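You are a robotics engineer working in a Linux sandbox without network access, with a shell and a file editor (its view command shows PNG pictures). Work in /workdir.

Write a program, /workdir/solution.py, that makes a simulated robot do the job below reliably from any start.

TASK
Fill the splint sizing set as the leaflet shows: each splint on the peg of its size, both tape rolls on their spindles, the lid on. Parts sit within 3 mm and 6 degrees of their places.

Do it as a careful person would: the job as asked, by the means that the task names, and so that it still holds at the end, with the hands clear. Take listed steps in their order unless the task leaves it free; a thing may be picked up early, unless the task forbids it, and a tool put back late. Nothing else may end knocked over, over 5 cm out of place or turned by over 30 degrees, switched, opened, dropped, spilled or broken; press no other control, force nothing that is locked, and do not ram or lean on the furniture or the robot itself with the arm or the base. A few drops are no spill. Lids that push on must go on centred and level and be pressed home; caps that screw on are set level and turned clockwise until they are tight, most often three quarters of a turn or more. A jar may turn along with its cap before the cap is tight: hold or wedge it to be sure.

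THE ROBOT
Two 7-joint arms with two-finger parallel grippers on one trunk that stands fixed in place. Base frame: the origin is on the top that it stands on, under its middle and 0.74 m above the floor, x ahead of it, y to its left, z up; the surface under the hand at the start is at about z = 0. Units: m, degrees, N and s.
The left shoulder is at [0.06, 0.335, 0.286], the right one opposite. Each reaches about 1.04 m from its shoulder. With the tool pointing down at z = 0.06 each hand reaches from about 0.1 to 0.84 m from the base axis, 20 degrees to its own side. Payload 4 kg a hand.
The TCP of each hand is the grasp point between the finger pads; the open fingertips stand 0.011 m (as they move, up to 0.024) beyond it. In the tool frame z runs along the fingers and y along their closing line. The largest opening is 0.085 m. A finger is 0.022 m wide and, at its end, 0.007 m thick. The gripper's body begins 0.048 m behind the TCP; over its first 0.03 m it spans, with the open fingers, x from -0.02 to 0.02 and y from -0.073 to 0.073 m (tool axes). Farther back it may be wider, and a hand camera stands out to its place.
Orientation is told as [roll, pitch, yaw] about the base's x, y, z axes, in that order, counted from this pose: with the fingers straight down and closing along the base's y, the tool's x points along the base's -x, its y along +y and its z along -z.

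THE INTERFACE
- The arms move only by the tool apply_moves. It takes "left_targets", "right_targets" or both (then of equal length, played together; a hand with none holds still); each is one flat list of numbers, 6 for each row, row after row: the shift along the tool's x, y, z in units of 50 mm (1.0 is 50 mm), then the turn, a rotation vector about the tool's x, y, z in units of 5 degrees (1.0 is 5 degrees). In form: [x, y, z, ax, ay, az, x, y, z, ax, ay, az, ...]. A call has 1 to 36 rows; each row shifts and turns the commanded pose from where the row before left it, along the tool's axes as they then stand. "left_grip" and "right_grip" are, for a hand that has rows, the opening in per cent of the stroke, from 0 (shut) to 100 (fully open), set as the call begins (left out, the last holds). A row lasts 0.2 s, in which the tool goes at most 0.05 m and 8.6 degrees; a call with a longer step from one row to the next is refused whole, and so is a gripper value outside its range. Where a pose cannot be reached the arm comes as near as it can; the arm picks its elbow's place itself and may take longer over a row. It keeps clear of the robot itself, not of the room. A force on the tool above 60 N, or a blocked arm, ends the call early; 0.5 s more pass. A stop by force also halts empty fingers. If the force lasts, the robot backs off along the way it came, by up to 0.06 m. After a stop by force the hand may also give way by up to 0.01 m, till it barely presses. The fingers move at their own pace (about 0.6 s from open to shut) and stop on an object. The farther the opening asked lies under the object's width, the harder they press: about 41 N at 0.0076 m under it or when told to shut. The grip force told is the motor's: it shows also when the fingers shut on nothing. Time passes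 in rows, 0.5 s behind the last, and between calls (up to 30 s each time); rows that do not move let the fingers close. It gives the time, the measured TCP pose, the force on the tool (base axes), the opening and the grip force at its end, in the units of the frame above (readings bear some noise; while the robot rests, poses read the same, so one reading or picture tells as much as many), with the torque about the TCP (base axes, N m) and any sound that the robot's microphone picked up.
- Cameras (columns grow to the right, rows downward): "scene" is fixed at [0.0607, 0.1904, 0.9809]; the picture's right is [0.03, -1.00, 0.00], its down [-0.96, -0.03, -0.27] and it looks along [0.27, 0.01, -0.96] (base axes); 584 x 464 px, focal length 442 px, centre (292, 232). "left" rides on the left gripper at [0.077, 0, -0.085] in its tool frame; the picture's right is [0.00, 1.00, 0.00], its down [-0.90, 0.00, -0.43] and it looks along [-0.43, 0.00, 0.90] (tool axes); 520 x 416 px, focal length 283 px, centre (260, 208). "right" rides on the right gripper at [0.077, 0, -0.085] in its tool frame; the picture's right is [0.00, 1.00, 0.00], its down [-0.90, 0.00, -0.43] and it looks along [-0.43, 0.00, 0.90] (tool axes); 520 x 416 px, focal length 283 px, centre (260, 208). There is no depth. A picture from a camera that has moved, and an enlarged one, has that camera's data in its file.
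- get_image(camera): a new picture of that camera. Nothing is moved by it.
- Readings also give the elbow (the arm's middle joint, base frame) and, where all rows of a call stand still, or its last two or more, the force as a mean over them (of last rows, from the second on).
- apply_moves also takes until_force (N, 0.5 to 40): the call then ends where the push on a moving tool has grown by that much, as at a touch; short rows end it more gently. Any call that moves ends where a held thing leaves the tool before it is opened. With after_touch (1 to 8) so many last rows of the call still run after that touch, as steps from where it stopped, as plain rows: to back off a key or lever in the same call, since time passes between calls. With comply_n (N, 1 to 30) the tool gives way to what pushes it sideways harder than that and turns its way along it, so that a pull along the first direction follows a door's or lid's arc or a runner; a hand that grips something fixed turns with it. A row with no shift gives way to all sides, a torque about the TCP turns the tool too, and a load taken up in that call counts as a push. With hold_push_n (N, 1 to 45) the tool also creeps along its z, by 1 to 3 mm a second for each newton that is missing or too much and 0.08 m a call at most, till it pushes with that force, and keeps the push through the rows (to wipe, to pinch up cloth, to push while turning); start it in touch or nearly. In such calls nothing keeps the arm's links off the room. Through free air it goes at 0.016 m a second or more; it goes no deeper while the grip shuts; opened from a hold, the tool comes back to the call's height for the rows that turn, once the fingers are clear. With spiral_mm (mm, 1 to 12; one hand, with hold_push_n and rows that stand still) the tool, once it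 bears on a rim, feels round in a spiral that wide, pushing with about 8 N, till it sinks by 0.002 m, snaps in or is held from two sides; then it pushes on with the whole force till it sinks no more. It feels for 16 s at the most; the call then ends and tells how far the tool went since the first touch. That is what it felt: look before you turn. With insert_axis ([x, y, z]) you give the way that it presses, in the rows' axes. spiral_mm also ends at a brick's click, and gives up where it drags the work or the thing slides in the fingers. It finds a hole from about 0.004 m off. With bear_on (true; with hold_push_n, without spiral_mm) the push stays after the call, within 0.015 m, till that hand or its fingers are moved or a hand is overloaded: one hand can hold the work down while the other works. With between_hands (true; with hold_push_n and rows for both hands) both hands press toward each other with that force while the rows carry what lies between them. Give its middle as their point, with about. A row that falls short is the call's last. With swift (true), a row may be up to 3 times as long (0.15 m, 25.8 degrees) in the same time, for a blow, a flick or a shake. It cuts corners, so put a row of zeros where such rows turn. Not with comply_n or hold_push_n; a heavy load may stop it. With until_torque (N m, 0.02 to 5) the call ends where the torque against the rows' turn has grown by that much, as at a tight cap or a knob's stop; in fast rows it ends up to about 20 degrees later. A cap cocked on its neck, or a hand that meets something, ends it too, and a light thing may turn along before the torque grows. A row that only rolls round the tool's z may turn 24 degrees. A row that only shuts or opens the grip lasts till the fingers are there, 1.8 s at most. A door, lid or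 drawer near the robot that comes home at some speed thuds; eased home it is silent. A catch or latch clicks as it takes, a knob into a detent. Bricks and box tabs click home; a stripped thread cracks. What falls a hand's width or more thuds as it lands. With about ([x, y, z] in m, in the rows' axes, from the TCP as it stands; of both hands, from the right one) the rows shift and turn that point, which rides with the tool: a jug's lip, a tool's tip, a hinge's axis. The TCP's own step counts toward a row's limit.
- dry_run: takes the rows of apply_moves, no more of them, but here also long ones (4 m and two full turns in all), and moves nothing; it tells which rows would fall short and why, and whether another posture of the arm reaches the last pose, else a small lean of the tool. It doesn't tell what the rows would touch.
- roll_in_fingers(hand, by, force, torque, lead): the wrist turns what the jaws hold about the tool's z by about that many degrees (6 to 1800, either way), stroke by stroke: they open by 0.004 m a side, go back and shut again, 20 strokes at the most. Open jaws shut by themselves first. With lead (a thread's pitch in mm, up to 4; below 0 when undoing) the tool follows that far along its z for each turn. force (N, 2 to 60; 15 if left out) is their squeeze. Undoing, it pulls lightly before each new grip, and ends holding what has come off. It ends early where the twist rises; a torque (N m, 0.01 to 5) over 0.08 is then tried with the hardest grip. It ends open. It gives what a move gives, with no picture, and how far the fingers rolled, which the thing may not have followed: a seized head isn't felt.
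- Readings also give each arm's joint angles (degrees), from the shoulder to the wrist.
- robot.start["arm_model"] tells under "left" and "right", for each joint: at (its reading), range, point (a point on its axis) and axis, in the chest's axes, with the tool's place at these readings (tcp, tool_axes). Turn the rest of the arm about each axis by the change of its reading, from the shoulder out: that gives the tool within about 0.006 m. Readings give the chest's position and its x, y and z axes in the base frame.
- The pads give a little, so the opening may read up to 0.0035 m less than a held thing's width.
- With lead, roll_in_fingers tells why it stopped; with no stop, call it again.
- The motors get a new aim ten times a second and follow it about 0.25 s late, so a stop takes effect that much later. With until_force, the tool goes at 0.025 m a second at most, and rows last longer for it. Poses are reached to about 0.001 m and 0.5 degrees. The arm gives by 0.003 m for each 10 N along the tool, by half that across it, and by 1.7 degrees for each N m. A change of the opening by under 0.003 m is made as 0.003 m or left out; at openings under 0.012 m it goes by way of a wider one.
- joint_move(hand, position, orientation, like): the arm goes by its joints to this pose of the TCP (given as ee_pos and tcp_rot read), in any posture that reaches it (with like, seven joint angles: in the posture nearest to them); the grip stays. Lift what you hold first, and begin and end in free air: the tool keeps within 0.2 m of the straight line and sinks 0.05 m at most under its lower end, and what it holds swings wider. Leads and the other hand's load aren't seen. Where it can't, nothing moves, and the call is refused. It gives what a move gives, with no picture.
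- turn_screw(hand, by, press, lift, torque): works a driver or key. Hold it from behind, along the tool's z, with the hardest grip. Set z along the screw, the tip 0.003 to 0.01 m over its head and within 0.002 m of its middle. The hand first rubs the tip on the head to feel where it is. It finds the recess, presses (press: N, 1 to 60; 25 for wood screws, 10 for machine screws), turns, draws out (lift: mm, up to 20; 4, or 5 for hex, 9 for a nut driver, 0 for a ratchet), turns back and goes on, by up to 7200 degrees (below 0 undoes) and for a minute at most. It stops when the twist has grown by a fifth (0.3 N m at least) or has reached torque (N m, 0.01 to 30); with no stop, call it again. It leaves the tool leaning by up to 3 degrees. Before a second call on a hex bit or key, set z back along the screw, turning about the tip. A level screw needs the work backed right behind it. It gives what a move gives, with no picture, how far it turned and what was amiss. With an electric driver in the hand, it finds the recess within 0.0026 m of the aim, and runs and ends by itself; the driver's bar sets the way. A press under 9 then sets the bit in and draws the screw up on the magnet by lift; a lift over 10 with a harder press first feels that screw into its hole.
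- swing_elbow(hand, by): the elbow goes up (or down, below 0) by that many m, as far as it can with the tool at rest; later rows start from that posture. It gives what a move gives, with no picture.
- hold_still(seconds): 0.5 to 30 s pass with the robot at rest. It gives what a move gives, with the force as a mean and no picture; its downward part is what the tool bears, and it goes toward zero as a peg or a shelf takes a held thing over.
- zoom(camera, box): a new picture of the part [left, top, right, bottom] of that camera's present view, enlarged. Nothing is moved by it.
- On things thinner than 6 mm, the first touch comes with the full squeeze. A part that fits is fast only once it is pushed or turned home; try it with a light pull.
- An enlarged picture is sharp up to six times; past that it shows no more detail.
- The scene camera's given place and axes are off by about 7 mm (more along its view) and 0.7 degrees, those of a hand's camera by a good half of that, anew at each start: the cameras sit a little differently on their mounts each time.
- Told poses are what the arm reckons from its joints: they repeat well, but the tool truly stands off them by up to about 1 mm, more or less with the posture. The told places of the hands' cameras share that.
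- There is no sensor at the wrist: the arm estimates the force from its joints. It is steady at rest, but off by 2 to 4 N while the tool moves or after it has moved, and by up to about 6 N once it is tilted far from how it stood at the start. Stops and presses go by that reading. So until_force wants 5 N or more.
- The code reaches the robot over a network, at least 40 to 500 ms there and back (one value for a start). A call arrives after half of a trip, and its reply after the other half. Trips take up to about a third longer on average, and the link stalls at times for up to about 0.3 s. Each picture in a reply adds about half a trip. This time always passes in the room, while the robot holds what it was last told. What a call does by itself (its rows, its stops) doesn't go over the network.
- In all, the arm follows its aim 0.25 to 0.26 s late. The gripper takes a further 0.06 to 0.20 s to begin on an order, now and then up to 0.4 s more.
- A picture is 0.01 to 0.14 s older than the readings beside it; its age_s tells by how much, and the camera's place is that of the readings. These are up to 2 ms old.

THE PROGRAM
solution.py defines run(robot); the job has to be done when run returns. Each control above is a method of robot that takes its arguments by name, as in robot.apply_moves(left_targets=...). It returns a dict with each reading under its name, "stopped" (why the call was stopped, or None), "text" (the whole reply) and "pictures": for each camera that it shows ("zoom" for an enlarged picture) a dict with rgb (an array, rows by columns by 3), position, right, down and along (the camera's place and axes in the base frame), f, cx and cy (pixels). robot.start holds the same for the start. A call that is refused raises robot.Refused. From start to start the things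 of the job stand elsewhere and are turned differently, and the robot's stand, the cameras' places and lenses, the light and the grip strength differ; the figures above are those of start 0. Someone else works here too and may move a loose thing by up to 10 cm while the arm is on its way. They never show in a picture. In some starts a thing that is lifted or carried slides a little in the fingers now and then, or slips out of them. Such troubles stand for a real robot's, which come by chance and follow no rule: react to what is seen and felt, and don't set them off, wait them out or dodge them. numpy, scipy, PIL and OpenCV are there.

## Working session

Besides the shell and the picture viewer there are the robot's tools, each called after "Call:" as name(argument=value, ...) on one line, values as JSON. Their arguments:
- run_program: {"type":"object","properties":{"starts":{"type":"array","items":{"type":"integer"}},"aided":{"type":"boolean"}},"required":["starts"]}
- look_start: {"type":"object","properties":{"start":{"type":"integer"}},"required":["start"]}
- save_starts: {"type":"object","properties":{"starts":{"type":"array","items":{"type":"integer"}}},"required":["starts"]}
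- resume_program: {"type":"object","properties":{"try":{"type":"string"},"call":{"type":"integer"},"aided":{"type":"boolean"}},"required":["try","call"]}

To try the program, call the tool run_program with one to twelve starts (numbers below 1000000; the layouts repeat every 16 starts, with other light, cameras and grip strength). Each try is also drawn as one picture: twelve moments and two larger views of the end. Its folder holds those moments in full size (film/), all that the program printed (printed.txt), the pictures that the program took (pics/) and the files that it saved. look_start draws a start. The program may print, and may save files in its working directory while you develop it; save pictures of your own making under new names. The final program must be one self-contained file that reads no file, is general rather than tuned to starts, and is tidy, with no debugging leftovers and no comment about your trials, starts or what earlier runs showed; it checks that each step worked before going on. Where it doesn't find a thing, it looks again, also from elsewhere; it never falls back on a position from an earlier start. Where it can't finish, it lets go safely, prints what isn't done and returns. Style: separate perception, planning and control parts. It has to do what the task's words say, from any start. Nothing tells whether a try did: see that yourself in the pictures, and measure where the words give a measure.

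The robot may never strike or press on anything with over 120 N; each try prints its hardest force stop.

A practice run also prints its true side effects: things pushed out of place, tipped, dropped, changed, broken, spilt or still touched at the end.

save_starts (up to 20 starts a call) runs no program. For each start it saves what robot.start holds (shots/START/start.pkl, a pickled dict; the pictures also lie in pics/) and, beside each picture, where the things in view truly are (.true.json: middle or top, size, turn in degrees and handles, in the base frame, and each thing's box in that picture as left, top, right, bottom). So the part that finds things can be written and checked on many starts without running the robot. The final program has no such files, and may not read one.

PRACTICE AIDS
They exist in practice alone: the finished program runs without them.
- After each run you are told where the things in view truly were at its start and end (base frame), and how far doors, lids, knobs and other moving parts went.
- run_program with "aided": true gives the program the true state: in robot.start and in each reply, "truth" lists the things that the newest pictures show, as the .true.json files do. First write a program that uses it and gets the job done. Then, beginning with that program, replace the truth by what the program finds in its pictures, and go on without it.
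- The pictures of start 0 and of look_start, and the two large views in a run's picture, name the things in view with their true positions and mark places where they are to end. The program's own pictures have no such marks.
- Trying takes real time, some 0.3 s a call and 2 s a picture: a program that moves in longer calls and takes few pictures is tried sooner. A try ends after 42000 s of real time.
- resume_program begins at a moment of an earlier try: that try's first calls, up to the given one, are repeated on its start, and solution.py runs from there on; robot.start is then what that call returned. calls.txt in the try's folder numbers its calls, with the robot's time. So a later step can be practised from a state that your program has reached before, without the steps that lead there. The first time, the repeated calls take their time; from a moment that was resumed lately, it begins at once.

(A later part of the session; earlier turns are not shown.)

Call:
run_program(starts=[48,50,60,61], aided=true)

```text
start 48: the program ran to its end; ended at 961 s after 667 calls; force stops 0; side effects: none; picture: runs/019_start48/film.png
truly, at the start (base frame, m): sizing stand middle [0.371, 0.223, 0.025], turned -139.0 degrees; white mallet splint middle [0.538, 0.343, 0.02], turned 27.0 degrees; yellow mallet splint middle [0.176, 0.169, 0.021], turned -171.0 degrees; orange mallet splint middle [0.296, -0.019, 0.022], turned -175.0 degrees; red mallet splint middle [0.552, 0.254, 0.023], turned 103.0 degrees; purple mallet splint middle [0.212, 0.108, 0.024], turned 89.0 degrees; blue mallet splint middle [0.134, 0.212, 0.025], turned -102.0 degrees; green mallet splint middle [0.497, 0.448, 0.026], turned -7.0 degrees; black mallet splint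 middle [0.273, 0.335, 0.027], turned -164.0 degrees; strapping tape roll middle [0.573, 0.48, 0.013], turned 120.0 degrees; strapping tape roll middle [0.166, 0.053, 0.013], turned 64.0 degrees; sizing set lid middle [0.46, 0.09, 0.047], turned -134.0 degrees; sizing set leaflet middle [0.593, -0.038, 0.133], turned -137.0 degrees
truly, at the end (base frame, m): sizing stand middle [0.371, 0.223, 0.025], turned -139.0 degrees; white mallet splint middle [0.429, 0.312, 0.042], turned -138.0 degrees; yellow mallet splint middle [0.395, 0.281, 0.043], turned -138.0 degrees; orange mallet splint middle [0.36, 0.251, 0.044], turned -138.0 degrees; red mallet splint middle [0.326, 0.22, 0.045], turned -141.0 degrees; purple mallet splint middle [0.467, 0.267, 0.046], turned -139.0 degrees; blue mallet splint middle [0.433, 0.237, 0.047], turned -140.0 degrees; green mallet splint middle [0.398, 0.207, 0.048], turned -139.0 degrees; black mallet splint middle [0.363, 0.177, 0.049], turned -137.0 degrees; strapping tape roll middle [0.32, 0.141, 0.035], turned 95.0 degrees; strapping tape roll middle [0.282, 0.184, 0.035], turned 93.0 degrees; sizing set lid middle [0.372, 0.224, 0.061], turned -139.0 degrees; sizing set leaflet middle [0.593, -0.038, 0.133], turned -137.0 degrees; set sleeves carton middle [0.237, -0.414, 0.06], turned -133.0 degrees
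green splint (size 7): FORCED DROP green at [495. 413. 131.]
green splint (size 7): the fingers have missed the green splint (size 7)
green splint (size 7): FORCED DROP green at [420. 494. 132.]
blue splint (size 6): FORCED DROP blue at [279. 254. 132.]
blue splint (size 6): something is in the way at the blue splint (size 6)
blue splint (size 6): something lies where the blue splint (size 6) was to go
red splint (size 4): FORCED DROP red at [509. 241. 134.]
The set is filled and closed.

start 50: the program ran to its end; ended at 891 s after 814 calls; force stops 0; side effects: none; picture: runs/019_start50/film.png
truly, at the start (base frame, m): sizing stand middle [0.325, 0.267, 0.025], turned 0.0 degrees; white mallet splint middle [0.545, 0.361, 0.02], turned 2.0 degrees; yellow mallet splint middle [0.077, 0.044, 0.021], turned 175.0 degrees; orange mallet splint middle [0.132, -0.026, 0.022], turned 51.0 degrees; red mallet splint middle [0.544, 0.302, 0.023], turned -53.0 degrees; purple mallet splint middle [0.188, 0.145, 0.024], turned 52.0 degrees; blue mallet splint middle [0.227, 0.045, 0.025], turned -130.0 degrees; green mallet splint middle [0.616, 0.252, 0.026], turned -163.0 degrees; black mallet splint middle [0.472, 0.474, 0.027], turned 26.0 degrees; strapping tape roll middle [0.639, 0.317, 0.013], turned 63.0 degrees; strapping tape roll middle [0.143, 0.065, 0.013], turned -13.0 degrees; sizing set lid middle [0.467, 0.099, 0.047], turned -135.0 degrees; sizing set leaflet middle [0.579, -0.042, 0.133], turned -135.0 degrees
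truly, at the end (base frame, m): sizing stand middle [0.325, 0.267, 0.025], turned 0.0 degrees; white mallet splint middle [0.224, 0.239, 0.042], turned 0.0 degrees; yellow mallet splint middle [0.269, 0.239, 0.043], turned -2.0 degrees; orange mallet splint middle [0.315, 0.239, 0.044], turned 1.0 degrees; red mallet splint middle [0.361, 0.24, 0.045], turned 0.0 degrees; purple mallet splint middle [0.223, 0.297, 0.046], turned 0.0 degrees; blue mallet splint middle [0.269, 0.297, 0.047], turned 0.0 degrees; green mallet splint middle [0.314, 0.297, 0.048], turned -1.0 degrees; black mallet splint middle [0.361, 0.298, 0.049], turned 1.0 degrees; strapping tape roll middle [0.418, 0.239, 0.035], turned 31.0 degrees; strapping tape roll middle [0.418, 0.297, 0.035], turned 29.0 degrees; sizing set lid middle [0.325, 0.267, 0.061], turned -180.0 degrees; set sleeves carton middle [0.237, -0.414, 0.06], turned -133.0 degrees; sizing set leaflet middle [0.579, -0.042, 0.133], turned -135.0 degrees
black splint (size 8): the stand cannot be made out
black splint (size 8): the stand cannot be made out
blue splint (size 6): FORCED DROP blue at [281. 156. 133.]
blue splint (size 6): something lies where the blue splint (size 6) was to go
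orange splint (size 3): FORCED DROP orange at [280. 118. 133.]
yellow splint (size 2): FORCED DROP yellow at [150.  23. 135.]
tape roll 2: FORCED DROP tape at [489. 250. 125.]
The set is filled and closed.

start 60: the program ran to its end; ended at 727 s after 616 calls; force stops 0; side effects: none; picture: runs/019_start60/film.png
truly, at the start (base frame, m): sizing stand middle [0.35, 0.188, 0.025], turned 64.0 degrees; white mallet splint middle [0.572, 0.069, 0.02], turned 161.0 degrees; orange mallet splint middle [0.19, 0.032, 0.022], turned 13.0 degrees; red mallet splint middle [0.583, -0.106, 0.023], turned -112.0 degrees; purple mallet splint middle [0.041, -0.082, 0.024], turned -98.0 degrees; blue mallet splint middle [0.222, -0.013, 0.025], turned -169.0 degrees; green mallet splint middle [0.505, 0.057, 0.026], turned 168.0 degrees; black mallet splint middle [0.701, 0.112, 0.027], turned 94.0 degrees; strapping tape roll middle [0.633, 0.145, 0.013], turned -91.0 degrees; strapping tape roll middle [0.127, 0.002, 0.013], turned 17.0 degrees; sizing set lid middle [0.35, -0.11, 0.047], turned 180.0 degrees; sizing set leaflet middle [0.356, -0.294, 0.133], turned 178.0 degrees
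truly, at the end (base frame, m): sizing stand middle [0.35, 0.188, 0.025], turned 64.0 degrees; white mallet splint middle [0.331, 0.084, 0.042], turned 64.0 degrees; yellow mallet splint middle [0.351, 0.125, 0.043], turned 64.0 degrees; orange mallet splint middle [0.372, 0.166, 0.044], turned 64.0 degrees; red mallet splint middle [0.391, 0.208, 0.045], turned 64.0 degrees; purple mallet splint middle [0.279, 0.109, 0.046], turned 65.0 degrees; blue mallet splint middle [0.299, 0.15, 0.047], turned 65.0 degrees; green mallet splint middle [0.319, 0.192, 0.048], turned 64.0 degrees; black mallet splint middle [0.339, 0.234, 0.049], turned 64.0 degrees; strapping tape roll middle [0.365, 0.285, 0.035], turned -56.0 degrees; strapping tape roll middle [0.417, 0.259, 0.035], turned -57.0 degrees; sizing set lid middle [0.351, 0.188, 0.061], turned -116.0 degrees
black splint (size 8): FORCED DROP black at [544. 172. 132.]
black splint (size 8): FORCED DROP black at [586. 144. 126.]
blue splint (size 6): the blue splint (size 6) has been moved
blue splint (size 6): FORCED DROP blue at [262.  65. 131.]
blue splint (size 6): FORCED DROP blue at [504. 153. 123.]
The set is filled and closed.

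start 61: the program ran to its end; ended at 976 s after 843 calls; force stops 0; side effects: none; picture: runs/019_start61/film.png
truly, at the start (base frame, m): sizing stand middle [0.335, 0.204, 0.025], turned -134.0 degrees; white mallet splint middle [0.52, 0.27, 0.02], turned 151.0 degrees; yellow mallet splint middle [0.119, 0.212, 0.021], turned -117.0 degrees; orange mallet splint middle [0.176, 0.285, 0.022], turned 43.0 degrees; red mallet splint middle [0.416, 0.395, 0.023], turned 95.0 degrees; purple mallet splint middle [0.2, 0.066, 0.024], turned -68.0 degrees; blue mallet splint middle [0.271, 0.349, 0.025], turned 67.0 degrees; green mallet splint middle [0.596, 0.242, 0.026], turned -146.0 degrees; black mallet splint middle [0.531, 0.536, 0.027], turned 3.0 degrees; strapping tape roll middle [0.629, 0.332, 0.013], turned -31.0 degrees; strapping tape roll middle [0.156, -0.008, 0.013], turned 118.0 degrees; sizing set lid middle [0.459, 0.11, 0.047], turned -135.0 degrees; sizing set leaflet middle [0.595, -0.031, 0.133], turned -134.0 degrees
truly, at the end (base frame, m): sizing stand middle [0.336, 0.205, 0.025], turned -134.0 degrees; white mallet splint middle [0.387, 0.297, 0.042], turned -134.0 degrees; yellow mallet splint middle [0.355, 0.264, 0.043], turned -134.0 degrees; orange mallet splint middle [0.323, 0.232, 0.044], turned -135.0 degrees; red mallet splint middle [0.29, 0.198, 0.045], turned -135.0 degrees; purple mallet splint middle [0.428, 0.257, 0.046], turned -134.0 degrees; blue mallet splint middle [0.698, 0.76, 0.014], turned -28.0 degrees; green mallet splint middle [0.365, 0.191, 0.048], turned -146.0 degrees; black mallet splint middle [0.332, 0.157, 0.049], turned -134.0 degrees; strapping tape roll middle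 [0.25, 0.158, 0.035], turned -130.0 degrees; strapping tape roll middle [0.292, 0.117, 0.035], turned 164.0 degrees; sizing set lid middle [0.459, 0.11, 0.047], turned -135.0 degrees; sizing set leaflet middle [0.595, -0.031, 0.133], turned -134.0 degrees; set sleeves carton middle [0.237, -0.414, 0.06], turned -133.0 degrees
blue splint (size 6): FORCED DROP blue at [293. 346. 135.]
blue splint (size 6): the blue splint (size 6) does not show where it was
blue splint (size 6): FORCED DROP blue at [536. 471. 132.]
blue splint (size 6): FORCED DROP blue at [615. 616. 130.]
blue splint (size 6): the blue splint (size 6) cannot be found
purple splint (size 5): FORCED DROP purple at [339. 217. 133.]
blue splint (size 6): the blue splint (size 6) cannot be found
blue splint (size 6): the blue splint (size 6) cannot be found
Not done: blue splint (size 6), lid
```

```bash
cd /workdir && grep -v "SPIN\|best_spin" runs/019_start50/dev.txt | grep -v "drive\|untwist\|turn_joints" | head -64 | cut -c1-130
```

```text
[24s c19] survey [325. 270.   0.] y3.0 t0.0 leaf [579.2 -42.8   0. ] y-134.8 t0.0 black[463. 477.] green[617. 249.] blue[227.  48.
[38s c27] fit_stand [331.1 271.5   0.5] y0.2 t0.2 sup 0.99 seen 0.83
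[42s c30] fit_stand [317.2 270.1   0.9] y0.3 t0.2 sup 0.95 seen 0.84
[44s c33] fit_stand [316.9 269.9   1.1] y0.2 t0.2 sup 0.88 seen 0.88
[46s c36] fit_stand [318.2 271.9   0.4] y0.2 t0.1 sup 0.95 seen 0.82
[50s c39] fit_stand [332.4 269.7   0.7] y0.2 t0.2 sup 0.98 seen 0.80
[52s c42] fit_stand [331.2 271.7   0.9] y0.2 t0.1 sup 0.97 seen 0.85
[54s c45] fit_stand [331.  271.5   0.5] y0.2 t0.1 sup 0.97 seen 0.82
[58s c48] fit_stand [317.1 270.2   0.7] y0.2 t0.2 sup 0.94 seen 0.81
[62s c51] fit_stand [325.4 258.6   0.8] y0.2 t0.2 sup 0.98 seen 0.79
[64s c54] fit_stand [325.8 258.7   0.8] y0.2 t0.1 sup 0.95 seen 0.85
[66s c57] fit_stand [325.7 258.9   0.6] y0.2 t0.1 sup 0.98 seen 0.82
[70s c60] fit_stand [316.8 270.2   0.5] y0.2 t0.3 sup 0.96 seen 0.86
[72s c63] fit_stand [316.8 270.2   0.8] y0.2 t0.1 sup 0.87 seen 0.86
[72s c63]   !! advance the stand cannot be made out
[77s c68] fit_stand [317.1 270.1   0.9] y0.2 t0.2 sup 0.96 seen 0.85
[81s c71] fit_stand [331.2 271.7   0.7] y0.1 t0.2 sup 0.99 seen 0.81
[83s c74] fit_stand [331.4 272.    0.9] y0.2 t0.2 sup 0.96 seen 0.84
[84s c77] fit_stand [331.2 271.6   0.7] y0.2 t0.1 sup 0.97 seen 0.83
[89s c80] fit_stand [317.1 269.8   0.9] y0.2 t0.2 sup 0.95 seen 0.83
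[90s c83] fit_stand [317.  269.8   1. ] y0.1 t0.1 sup 0.89 seen 0.87
[92s c86] fit_stand [318.2 271.9   0.7] y0.2 t0.3 sup 0.95 seen 0.82
[96s c89] fit_stand [332.1 269.6   0.8] y0.2 t0.2 sup 0.97 seen 0.80
[98s c92] fit_stand [331.3 271.9   0.9] y0.2 t0.0 sup 0.97 seen 0.85
[100s c95] fit_stand [331.1 271.9   0.7] y0.2 t0.2 sup 0.98 seen 0.83
[104s c98] fit_stand [317.3 270.    0.7] y0.2 t0.2 sup 0.97 seen 0.82
[108s c101] fit_stand [325.3 258.6   0.6] y0.3 t0.2 sup 0.97 seen 0.79
[110s c104] fit_stand [325.4 258.6   0.6] y0.2 t0.0 sup 0.94 seen 0.85
[110s c104]   !! advance the stand cannot be made out
[115s c109] fit_stand [325.5 258.9   1. ] y0.2 t0.1 sup 0.98 seen 0.82
[119s c112] fit_stand [317.  270.    0.7] y0.2 t0.3 sup 0.95 seen 0.86
[123s c115] fit_stand [330.9 271.4   0.7] y0.2 t0.1 sup 0.98 seen 0.81
[123s c115] calibrate_mount [ 1.5 -7.  -1.8] [ 1.7 -0.8 -0.6]/10 [324.5 266.7   0. ] y0.2 t0.0
[126s c119] fit_resting black [471.6 473.4   0. ] y0.0 t0.0 sup 0.98 seen 1.00 | true-est [ 0.4  0.6 -0.1] y26 tilt 0/0
[126s c119] transfer == black splint (size 8) left yaw 69 lean 8 open 41 spin 0 goal [360.4 296.9  22. ] y0.2 t0.0
[128s c123] fit_resting black [471.9 473.5   0. ] y26.5 t0.0 sup 0.92 seen 1.00 | true-est [ 0.1  0.5 -0.1] y-1 tilt 0/0
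[134s c126] feel_towards short -0.0 err[ 0.   0.2 -0. ]
[134s c127] set_opening 25.3 -> 29.0 F 19.4
[134s c129] fit_held black d[ 0.1 -0.1 -0.2] rot[ 0.1 -1.1  0. ] sup 0.94 seen 0.55 col 0.76 | true-est [ 0.3  0.4 -0.1] y-1 tilt 
[139s c135] fit_held black d[ 0.1 -0.1 -0.2] rot[ 0.1 -1.2  0. ] sup 0.99 seen 0.55 col 0.85 | true-est [1.  0.3 0.3] y-0 tilt 0/0
[139s c135] fit_stand [324.8 266.9  -0. ] y0.2 t0.0 sup 0.98 seen 0.67
[145s c138]   stop: apply_moves stopped in row 13 (left hand): the force on the tool changed by as much as was asked; the commande
[145s c138] feel_towards short 1.8 err[0.3 0.2 1.8]
[146s c139] set_opening 40.8 -> 41.3 F 0.0
[147s c141] fit_stand [324.7 266.9  -0.1] y0.2 t0.0 sup 0.96 seen 0.66
[147s c142] fit_on_post black d[ 0.2 -0.3  0. ] sup 0.68 seen 1.00 col 0.70 | true-est [ 0.2  0.2 -0.1] y-1 tilt 0/0
[147s c142] in_place black splint (size 8) False [ 0.2 -0.3  0. ] y13.0 t0.0
[147s c142] transfer == black splint (size 8) left yaw 55 lean 8 open 41 spin 0 goal [360.6 297.1  22. ] y0.2 t0.0
[149s c145] fit_stand [324.5 267.1  -0. ] y0.2 t0.0 sup 0.97 seen 0.68
[149s c146] fit_on_post black d[ 0.2 -0.1  0. ] sup 0.85 seen 1.00 col 0.76 | true-est [ 0.5 -0.1 -0.1] y-14 tilt 0/0
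[155s c149] feel_towards short -0.7 err[-0.4 -0.2 -0.6]
[156s c150] set_opening 25.3 -> 29.7 F 22.0
[156s c152] fit_held black d[-0.6 -0.1  0.7] rot[-0.3 -0.1 -0. ] sup 0.91 seen 0.60 col 0.79 | true-est [ 0.6 -0.2 -0.1] y-13 tilt
[160s c158] fit_held black d[-0.3 -0.1  0.4] rot[-0.3 -0.5 -0. ] sup 0.99 seen 0.60 col 0.81 | true-est [ 0.5 -0.2 -0.1] y-14 tilt
[160s c158] fit_stand [324.6 267.2  -0. ] y0.3 t0.0 sup 0.96 seen 0.67
[166s c161]   stop: apply_moves stopped in row 13 (left hand): the force on the tool changed by as much as was asked; the commande
[166s c161] feel_towards short 2.1 err[-0.3  0.4  2.1]
[167s c162] set_opening 40.8 -> 40.9 F 0.1
[169s c164] fit_stand [324.7 267.4   0. ] y0.3 t0.0 sup 0.91 seen 0.72
[169s c165] fit_on_post black d[-0.3  0.4  0. ] sup 0.93 seen 1.00 col 0.72 | true-est [ 0.8  0.  -0.1] y-13 tilt 0/0
[169s c165] in_place black splint (size 8) False [-0.3  0.4  0. ] y-13.4 t0.0
[169s c165] transfer == black splint (size 8) left yaw 41 lean 8 open 41 spin 0 goal [360.5 297.6  22. ] y0.3 t0.0
[170s c168] fit_stand [324.9 267.4   0. ] y0.3 t0.0 sup 0.90 seen 0.75
[170s c169] fit_on_post black d[-0.3  0.3  0. ] sup 0.92 seen 1.00 col 0.70 | true-est [ 0.6  0.1 -0.1] y0 tilt 0/0
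```

```bash
cd /workdir && for s in 48 50; do grep -v "SPIN\|best_spin\|untwist\|turn_joints" runs/019_start$s/dev.txt | grep -B16 -A5 "something lies" | cut -c1-170; echo; done
```

```text
[382s c260] examine blue True
[382s c262] fit_resting blue [399.1 357.6  17.6] y-130.3 t98.0 sup 0.88 seen 1.00 | true-est [ 0.9  0.3 -0.1] y-95 tilt 100/98
[382s c262] transfer == blue splint (size 6) left yaw 140 lean -24 open 61 ENDWISE spin None goal [385.7 524.4  17.6] y-82.9 t98.0
[393s c266] drive right [ 355. -278.  396.] y-170 l0 roll -0 elb 6
[400s c269] drive left [418. 309. 121.] y140 l-24 roll 21 elb 5
[400s c271] fit_resting blue [400.9 356.2  17.6] y-128.5 t98.0 sup 0.76 seen 0.62 | true-est [-1.5  2.2 -0.1] y-96 tilt 100/98
[400s c271]   !! advance something is in the way at the blue splint (size 6)
[400s c273] fit_resting blue [400.9 356.1  17.6] y-128.5 t98.0 sup 0.70 seen 0.61 | true-est [-1.5  2.3 -0.1] y-96 tilt 100/98
[400s c273] transfer == blue splint (size 6) left yaw 131 lean -8 open 55 TIGHT ENDWISE spin None goal [385.7 524.4  17.6] y-80.0 t98.0
[405s c275] drive left [390. 331. 121.] y131 l-8 roll 35 elb 15
[405s c277] fit_resting blue [400.5 357.1  17.6] y-128.9 t98.0 sup 0.78 seen 0.86 | true-est [-1.   1.2 -0.1] y-96 tilt 100/98
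[413s c280] feel_towards short -0.2 err[ 0.6 -0.3 -0.3]
[414s c281] set_opening 45.5 -> 50.1 F 19.7
[414s c283] fit_held blue d[-2.   0.1  4. ] rot[ 0.3 43.8  0.7] sup 0.51 seen 0.74 col 0.79 | true-est [-0.2  0.  -1.1] y-98 tilt 95/98
[421s c287] drive left [385. 500. 128.] y180 l-8 roll 27 elb 15 w 50.1 F 20.0
[421s c289] fit_held blue d[-0.2 -0.1  1.8] rot[ -1.2 -55.   -0. ] sup 0.75 seen 0.75 col 0.86 | true-est [-0.6 -0.9 -0.3] y-98 tilt 95/98
[421s c289]   !! advance something lies where the blue splint (size 6) was to go
[424s c291] drive left [387. 502. 131.] y171 l-12 roll 35 elb 10 w 50.1 F 19.3
[424s c293] fit_held blue d[-0.   0.1  0. ] rot[-0.1 -1.8 -0. ] sup 0.84 seen 0.75 col 0.87 | true-est [ 0.3 -0.1  0.5] y-99 tilt 92/98
[433s c296] feel_towards short -0.1 err[-0.2 -0.8 -0.1]
[434s c297] set_opening 61.0 -> 60.8 F 0.0
[438s c300] drive left [384. 500. 153.] y180 l6 roll 37 elb 2

[271s c262] fit_stand [325.2 269.7  -1.3] y0.4 t0.2 sup 0.93 seen 0.86
[277s c265] drive right [327. 269. 171.] y30 l6 roll -145 elb 10
[277s c266] fit_stand [323.3 266.2  -1.3] y0.4 t0.1 sup 0.96 seen 0.80
[280s c268] drive right [380. 236. 157.] y-30 l30 roll -106 elb 15
[280s c269] fit_stand [323.  268.3  -0.1] y0.5 t0.2 sup 0.94 seen 0.78
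[280s c269] calibrate_mount [-0.1  1.9 -0.4] [-1.4  0.4  0.9]/10 [325.3 267.3   0. ] y0.4 t0.0
[282s c271] drive right [371. 165. 153.] y-15 l6 roll -113 elb 2
[282s c273] fit_resting blue [378.  146.4  23.9] y101.2 t113.4 sup 0.87 seen 1.00 | true-est [-0.3 -0.1 -0. ] y76 tilt 100/113
[282s c273] transfer == blue splint (size 6) right yaw 121 lean 15 open 38 spin None goal [293.5 -31.5  13.3] y-160.0 t90.0
[292s c278] drive right [353. 188. 125.] y121 l15 roll 117 elb 62
[292s c280] fit_resting blue [377.6 148.3  23.9] y103.3 t113.4 sup 0.84 seen 1.00 | true-est [ 0.9 -1.5 -0. ] y74 tilt 100/113
[298s c283] feel_towards short -0.8 err[-0.3  0.3 -1. ]
[299s c284] set_opening 22.1 -> 25.7 F 18.3
[299s c286] fit_held blue d[-0.  -0.2  1.9] rot[  0.  -12.2   0.3] sup 0.78 seen 0.62 col 0.89 | true-est [ 1.  -1.4 -1. ] y83 tilt 98/113
[305s c290] drive right [273. -40. 129.] y-160 l4 roll 34 elb 3 w 25.7 F 19.0
[305s c292] fit_held blue d[ 0.9  0.  -0.1] rot[ 0.  -2.7 -0. ] sup 0.97 seen 0.63 col 0.87 | true-est [1.5 0.5 1.2] y101 tilt 87/90
[305s c292]   !! advance something lies where the blue splint (size 6) was to go
[308s c294] drive right [270. -41. 129.] y140 l7 roll 95 elb 42 w 25.7 F 18.4
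[308s c296] fit_held blue d[-0.  0.  0.] rot[ 0.   0.1 -0.1] sup 0.97 seen 0.63 col 0.93 | true-est [-0.1 -1.   0.9] y91 tilt 90/90
[315s c299] feel_towards short 1.1 err[-0.3  0.7  1.1]
[316s c300] set_opening 37.6 -> 38.0 F 0.0
[317s c303] fit_resting blue [282.9 -58.7  13.3] y139.0 t90.0 sup 0.77 seen 1.00 | true-est [-0.   0.3 -0.3] y80 tilt 100/90
```

```bash
cd /workdir && wc -l src/*.py && cat src/1_model.py && cat build.sh
```

```text
   355 src/1_model.py
   781 src/2_perception.py
   509 src/3_planning.py
   703 src/4_control.py
  2348 total
"""Fills the splint sizing set in the leaflet's order: back row, front row, tape rolls, lid.

The file has four parts: the shapes of things (model), finding them in pictures (perception),
choosing grasps and paths (planning), and moving the arms and checking the result (control).
Lengths are in metres and angles in degrees; a pose is a 4 x 4 matrix in the base frame.
"""
import itertools
from collections import Counter
from contextlib import suppress
from dataclasses import dataclass, replace
from functools import cached_property, lru_cache

import cv2
import numpy as np
from scipy import ndimage
from scipy.optimize import least_squares, minimize
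from scipy.spatial import ConvexHull
from scipy.spatial.transform import Rotation

MM = 0.001
UP = np.array([0.0, 0.0, 1.0])


# ======================================================================================
# MODEL: frames and the shapes of the set and of the robot
# ======================================================================================

def frame(position=(0, 0, 0), yaw=0.0, pitch=0.0):
    """Pose at a position, pitched about its own y and turned about the vertical."""
    pose = np.eye(4)
    pose[:3, :3] = Rotation.from_euler("ZY", [yaw, pitch], degrees=True).as_matrix()
    pose[:3, 3] = position
    return pose


def twist(shift, turn):
    """Pose of a shift and a rotation vector in radians."""
    pose = frame(shift)
    pose[:3, :3] = Rotation.from_rotvec(turn).as_matrix()
    return pose


def inverse(pose):
    return np.linalg.inv(pose)


def carry(pose, points):
    return np.asarray(points) @ pose[:3, :3].T + pose[:3, 3]


def carry_each(poses, point):
    return poses[:, :3, :3] @ point + poses[:, :3, 3]


def shifted(pose, shift):
    return frame(shift) @ pose


def yaw_of(pose):
    return np.degrees(np.arctan2(-pose[0, 1], pose[1, 1]))


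def tilt_of(pose):
    return np.degrees(np.arccos(np.clip(pose[2, 2], -1, 1)))


def heading_of(pose):
    """The way in which a tilted pose's z leans."""
    return np.degrees(np.arctan2(pose[1, 2], pose[0, 2]))


def wrap(angle, period=360.0):
    return (angle + period / 2) % period - period / 2


def heading(yaw):
    return np.array([np.cos(np.radians(yaw)), np.sin(np.radians(yaw)), 0.0])


def apart(first, second):
    """Distance between two poses, seen from above."""
    return np.linalg.norm(first[:2, 3] - second[:2, 3])


class Solid:
    """A convex body: its corner points give its outline, its faces the distance from it."""

    def __init__(self, points, faces=None):
        self.points = np.asarray(points, float)
        if faces is not None:
            self.faces = faces

    @cached_property
    def faces(self):
        return np.unique(ConvexHull(self.points).equations.round(6), axis=0)

    @cached_property
    def flat(self):
        return np.linalg.svd(self.points - self.points.mean(0), compute_uv=False)[2] < 1e-7

    def at(self, pose):
        return Solid(carry(pose, self.points), None if self.flat else self.faces @ inverse(pose))

    def distance(self, points, within=0.05):
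        """Lower bound of each point's distance (negative inside), capped at `within`."""
        low, high = self.points.min(0) - within, self.points.max(0) + within
        near = ((points > low) & (points < high)).all(-1)
        result = np.full(points.shape[:-1], within)
        if near.any():
            gaps = points[near] @ self.faces[:, :3].T + self.faces[:, 3]
            result[near] = np.minimum(gaps.max(1), within)
        return result


def turned(profile, centre=(0, 0), sides=40):
    """Body of revolution from (radius, height) pairs in millimetres."""
    angles = np.linspace(0, 2 * np.pi, sides, endpoint=False)
    return Solid(MM * np.array([(centre[0] + r * np.cos(a), centre[1] + r * np.sin(a), z)
                                for r, z in profile for a in angles]))


def slab(levels):
    """Box with round corners from (half length, half width, corner radius, height) in mm."""
    points = []
    for a, b, r, z in levels:
        for quarter, (sx, sy) in enumerate([(1, 1), (-1, 1), (-1, -1), (1, -1)]):
            for t in (quarter + np.linspace(0, 1, 5)) * np.pi / 2:
                points.append((sx * (a - r) + r * np.cos(t), sy * (b - r) + r * np.sin(t), z))
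    return Solid(MM * np.array(points))


def block(*levels):
    """Hull of level rectangles, each (x from, x to, y from, y to, height) in millimetres."""
    return Solid(MM * np.array([(x, y, z) for x0, x1, y0, y1, z in levels
                                for x, y in ((x0, y0), (x1, y0), (x1, y1), (x0, y1))]))


def rod(start, end, radius):
    axis = np.subtract(end, start)
    length = np.linalg.norm(axis)
    pose = frame(start)
    pose[:3, :3] = Rotation.align_vectors([axis], [UP])[0].as_matrix()
    return turned([(radius / MM, 0), (radius / MM, length / MM)], sides=12).at(pose)


def placed(shape, pose):
    return [solid.at(pose) for solid in shape]


# The stand: x runs from peg 1 to the spindles, y from the front row to the back row.
PLATE_TOP = 22 * MM
LEDGE = 14 * MM
PEG_TOP = 50 * MM
SEAT_SHIFT, SEAT_RISE, SEAT_TURN = 2.2 * MM, 3 * MM, 3.0    # what counts as being in place
PEGS = [(-102 + 46 * (i % 4), -28 if i < 4 else 30) for i in range(8)]
SPINDLES = [(93, 29), (93, -29)]
BASE_SHAPE = slab([(126.5, 62.5, 8.5, 0), (128, 64, 10, 1.5), (128, 64, 10, 13), (127, 63, 9, 14)])
PLATE_SHAPE = slab([(123.25, 59.25, 3, 14.3), (123.25, 59.25, 3, 20.5), (122.8, 58.8, 2.5, 21.55),
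                    (121.75, 57.75, 1.5, 22)])
POST_SHAPES = [turned([(r, 22), (r, 38), (0.755 * r, 46), (0.36 * r, 50)], peg)
               for peg, r in zip(PEGS, 7.0 + 0.8 * np.arange(8))]
POST_SHAPES += [turned([(11.75, 22), (11.75, 42), (9, 47)], spindle) for spindle in SPINDLES]
STAND_SHAPE = [BASE_SHAPE, PLATE_SHAPE] + POST_SHAPES

LID_TOP = 71 * MM
HANDLE_TOP = 93 * MM
LID_SHAPE = [block((-128, 128, -64, 64, 0), (-128, 128, -64, 64, 71)),
             slab([(31 + 4 * np.cos(a), 4 + 4 * np.cos(a), 0.01 + 4 * np.cos(a), z + 4 * np.sin(a))
                   for z, sign in ((75, -1), (89, 1)) for a in sign * np.radians([0, 30, 60, 90])])]

LEAFLET_FRONT, LEAFLET_RISE = -96.5, 265.0
LEAFLET_FACE = block((-210, 210, LEAFLET_FRONT, LEAFLET_FRONT, 0), (-210, 210, 57, 57, LEAFLET_RISE))
LEAFLET_SHAPE = [block((-210, 210, LEAFLET_FRONT, 96.5, 0), (-210, 210, 55, 60, LEAFLET_RISE))]
BEHIND_LEAFLET = block((-900, 900, 150, 400, 0), (-900, 900, 150, 400, 900))


@dataclass(eq=False)
class Part:
    """A loose part. Its origin is the middle of its underside; a splint's window faces -y."""
    name: str
    kind: str
    colour: str
    width: float
    height: float
    shape: list
    seat: np.ndarray
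    post: int = None
    pose: np.ndarray = None
    seated: bool = False
    doubtful: bool = False

    @property
    def yaw(self):
        return 0.0 if self.pose is None else yaw_of(self.pose)

    @property
    def upright(self):
        return tilt_of(self.pose) < (50 if self.kind == "lid" else 25)

    @property
    def on_table(self):
        return self.pose[2, 3] < 4 * MM and tilt_of(self.pose) < 3

    @property
    def body(self):
        """The solid that has the part's colour; of the clear lid, that is the handle."""
        return self.shape[1 if self.kind == "lid" else 0]

    @cached_property
    def centre(self):
        return (self.body.points.min(0) + self.body.points.max(0)) / 2

    @property
    def middle(self):
        return carry(self.pose, self.centre)

    def turned_over(self, pose):
        return pose @ frame(UP * self.height, pitch=180)

    def on_its_side(self, spot, towards, tilt=90):
        """Pose lying on the table with its top towards a heading; a splint may rest on its taper."""
        pose = frame(spot, towards, np.clip(tilt, 90, 98 if self.kind == "splint" else 90)) @ frame(-self.centre)
        return shifted(pose, -UP * carry(pose, self.body.points)[:, 2].min())

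    def width_in(self, hold):
        """How wide it is between the fingers: across, or from end to end."""
        return self.height if abs(hold[1, 2]) > 0.7 else self.width

    @cached_property
    def profile(self):
        """Heights and radii of a splint's outer wall."""
        i = self.post
        return (self.height * np.array([0, 0.632, 0.88, 1]),
                MM * np.array([9.3 + 0.8 * i, 9.3 + 0.8 * i, 7 + 0.76 * i, 4.2 + 0.44 * i]))


def make_parts():
    """All parts, in the order of the leaflet's steps."""
    parts = []
    colours = ["white", "yellow", "orange", "red", "purple", "blue", "green", "black"]
    for i in reversed(range(8)):
        splint = Part(f"{colours[i]} splint (size {i + 1})", "splint", colours[i],
                      (18.6 + 1.6 * i) * MM, (39.1 + 2.17 * i) * MM, [],
                      frame((PEGS[i][0] * MM, PEGS[i][1] * MM, PLATE_TOP)), i)
        heights, radii = splint.profile
        splint.shape = [turned(list(zip(radii / MM, heights / MM)))]
        parts.append(splint)
    for i, (x, y) in enumerate(SPINDLES):
        shape = [turned([(22, 0.5), (22, 24.5)]), turned([(14.5, 25)]), turned([(12.4, 25)])]
        parts.append(Part(f"tape roll {i + 1}", "roll", "tape", 44 * MM, 25 * MM, shape,
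                          frame((x * MM, y * MM, PLATE_TOP)), 8 + i))
    parts.append(Part("lid", "lid", "navy", 16 * MM, HANDLE_TOP, LID_SHAPE, frame(UP * LEDGE)))
    return parts


# The robot. Tool axes: z along the fingers, y along their closing line, the camera towards +x.
STROKE = 85 * MM
SHOULDERS = {"left": np.array([0.06, 0.33, 0.286]), "right": np.array([0.06, -0.33, 0.286])}
JOINT_SIGNS = {"left": np.array([-1, 1, 1, 1, 1, 1, 1]), "right": np.array([1, 1, -1, 1, -1, 1, -1])}
UPPER_ARM, FOREARM, WRIST_TO_TCP = 0.4208, 0.3144, 0.3095
LINK_RADIUS = 0.05
TOOL_DOWN = np.diag([-1.0, 1.0, -1.0, 1.0])
CAMERA_IN_TOOL = np.array([0.077, 0.0, -0.085])
TRUNK = [turned([(49, 0), (49, 50), (35, 95)], sides=16),
         block((-105, 72, -26, 26, 93), (-105, 72, -26, 26, 109)),
         block((-105, -45, -32, 32, 93), (-105, -45, -32, 32, 125)),
         rod((0, 0, 0.09), (-0.2, 0, 0.81), 0.018)]
ARM_BASES = {side: turned([(49, 0), (49, 160), (62, 250), (62, 335)], shoulder[:2] / MM, 16)
             for side, shoulder in SHOULDERS.items()}


def tool_pose(position, yaw, lean=0.0):
    """Tool pointing down; a positive lean tips the hand away from its camera's side."""
    return frame(position, yaw, lean) @ TOOL_DOWN


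def lean_of(tool):
    along = -tool[:3, 2]
    return np.degrees(np.arctan2(along @ heading(yaw_of(tool)), along[2]))


def fingertip(opening):
    """How far the fingertips stand beyond the TCP."""
    sine = (opening / 2 - 5 * MM) / (57 * MM)
    return 24.2 * MM - 57 * MM * (1 - np.sqrt(1 - sine ** 2))


@lru_cache(maxsize=None)
def hand_shape(opening_mm):
    """Fingers (first six solids), body, cameras and wrist, in the tool frame."""
    gap, tip = opening_mm / 2, fingertip(opening_mm * MM) / MM
    finger = [[(-11, 11, gap, gap + 7, tip), (-11, 11, gap, gap + 7, tip - 38)],
              [(-8, 8, gap + 7, gap + 13.5, tip - 5), (-14, 14, gap + 4, gap + 28, tip - 44)],
              [(-15, 15, gap + 2, gap + 32, tip - 44), (-19, 19, 10, 70, -70), (-19, 19, 10, 66, -92)]]
    shape = [block(*[(x0, x1, side * y0, side * y1, z) for x0, x1, y0, y1, z in levels])
             for side in (1, -1) for levels in finger]
    return shape + [block((-20, 20, -25, 25, -46), (-22, 22, -42, 42, -76)),
                    turned([(39, -76), (39, -150), (42, -200), (47, -310)], sides=12),
                    block((62, 101, -16, 16, -78), (38, 101, -16, 16, -118)),
                    block((35, 82, -46, 46, -138), (35, 82, -46, 46, -165)),
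                    block((-55, -30, -19, 19, -78), (-55, -30, -19, 19, -120))]


class World:
    """What is known of the table: where the stand, the leaflet, the parts and the cartons are."""

    def __init__(self):
        self.parts = make_parts()
        self.lid = self.parts[-1]
        self.stand = None
        self.leaflet = None
        self.cartons = []
        self.bare = np.zeros((0, 3))
        self.stand_moved = False
        self.reviewed = False

    @property
    def filled(self):
        return all(part.seated for part in self.parts[:-1])

    def pose_of(self, part):
        return self.seat_of(part) if part.seated else part.pose

    def seat_of(self, part, spin=0.0):
        return self.stand @ part.seat @ frame(yaw=spin)

    def on_stand(self, part):
        """Whether a part is on its own post or, for the lid, over the stand."""
        return (part.pose[2, 3] > LEDGE / 2 and apart(part.pose, self.seat_of(part)) < 0.012
                and tilt_of(part.pose) < 12)

    def in_place(self, part):
        error = inverse(self.seat_of(part)) @ part.pose
        period = {"splint": 360, "roll": 1, "lid": 180}[part.kind]
        return (np.linalg.norm(error[:2, 3]) < SEAT_SHIFT and -2 * SEAT_RISE < error[2, 3] < SEAT_RISE
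                and max(tilt_of(error), abs(wrap(yaw_of(error), period))) < SEAT_TURN)

    def fixtures(self):
        solids = TRUNK + list(ARM_BASES.values()) + self.cartons
        if self.leaflet is not None:
            solids += placed(LEAFLET_SHAPE, self.leaflet)
        return solids

    def stand_solids(self):
        return [] if self.stand is None else placed(STAND_SHAPE, self.stand)

    def part_solids(self, without=()):
        return [solid for part in self.parts
                if part not in without and self.pose_of(part) is not None
                for solid in placed(part.shape, self.pose_of(part)) if not solid.flat]

    def solids(self, without=()):
        return self.fixtures() + self.stand_solids() + self.part_solids(without)


cd /workdir; cat src/[0-9]_*.py > solution.py; [ "$1" = dev ] && sed "s/^_DROPS=\[0,/_DROPS=[${2:-0},/" dev.py >> solution.py; python3 -m py_compile solution.py
```

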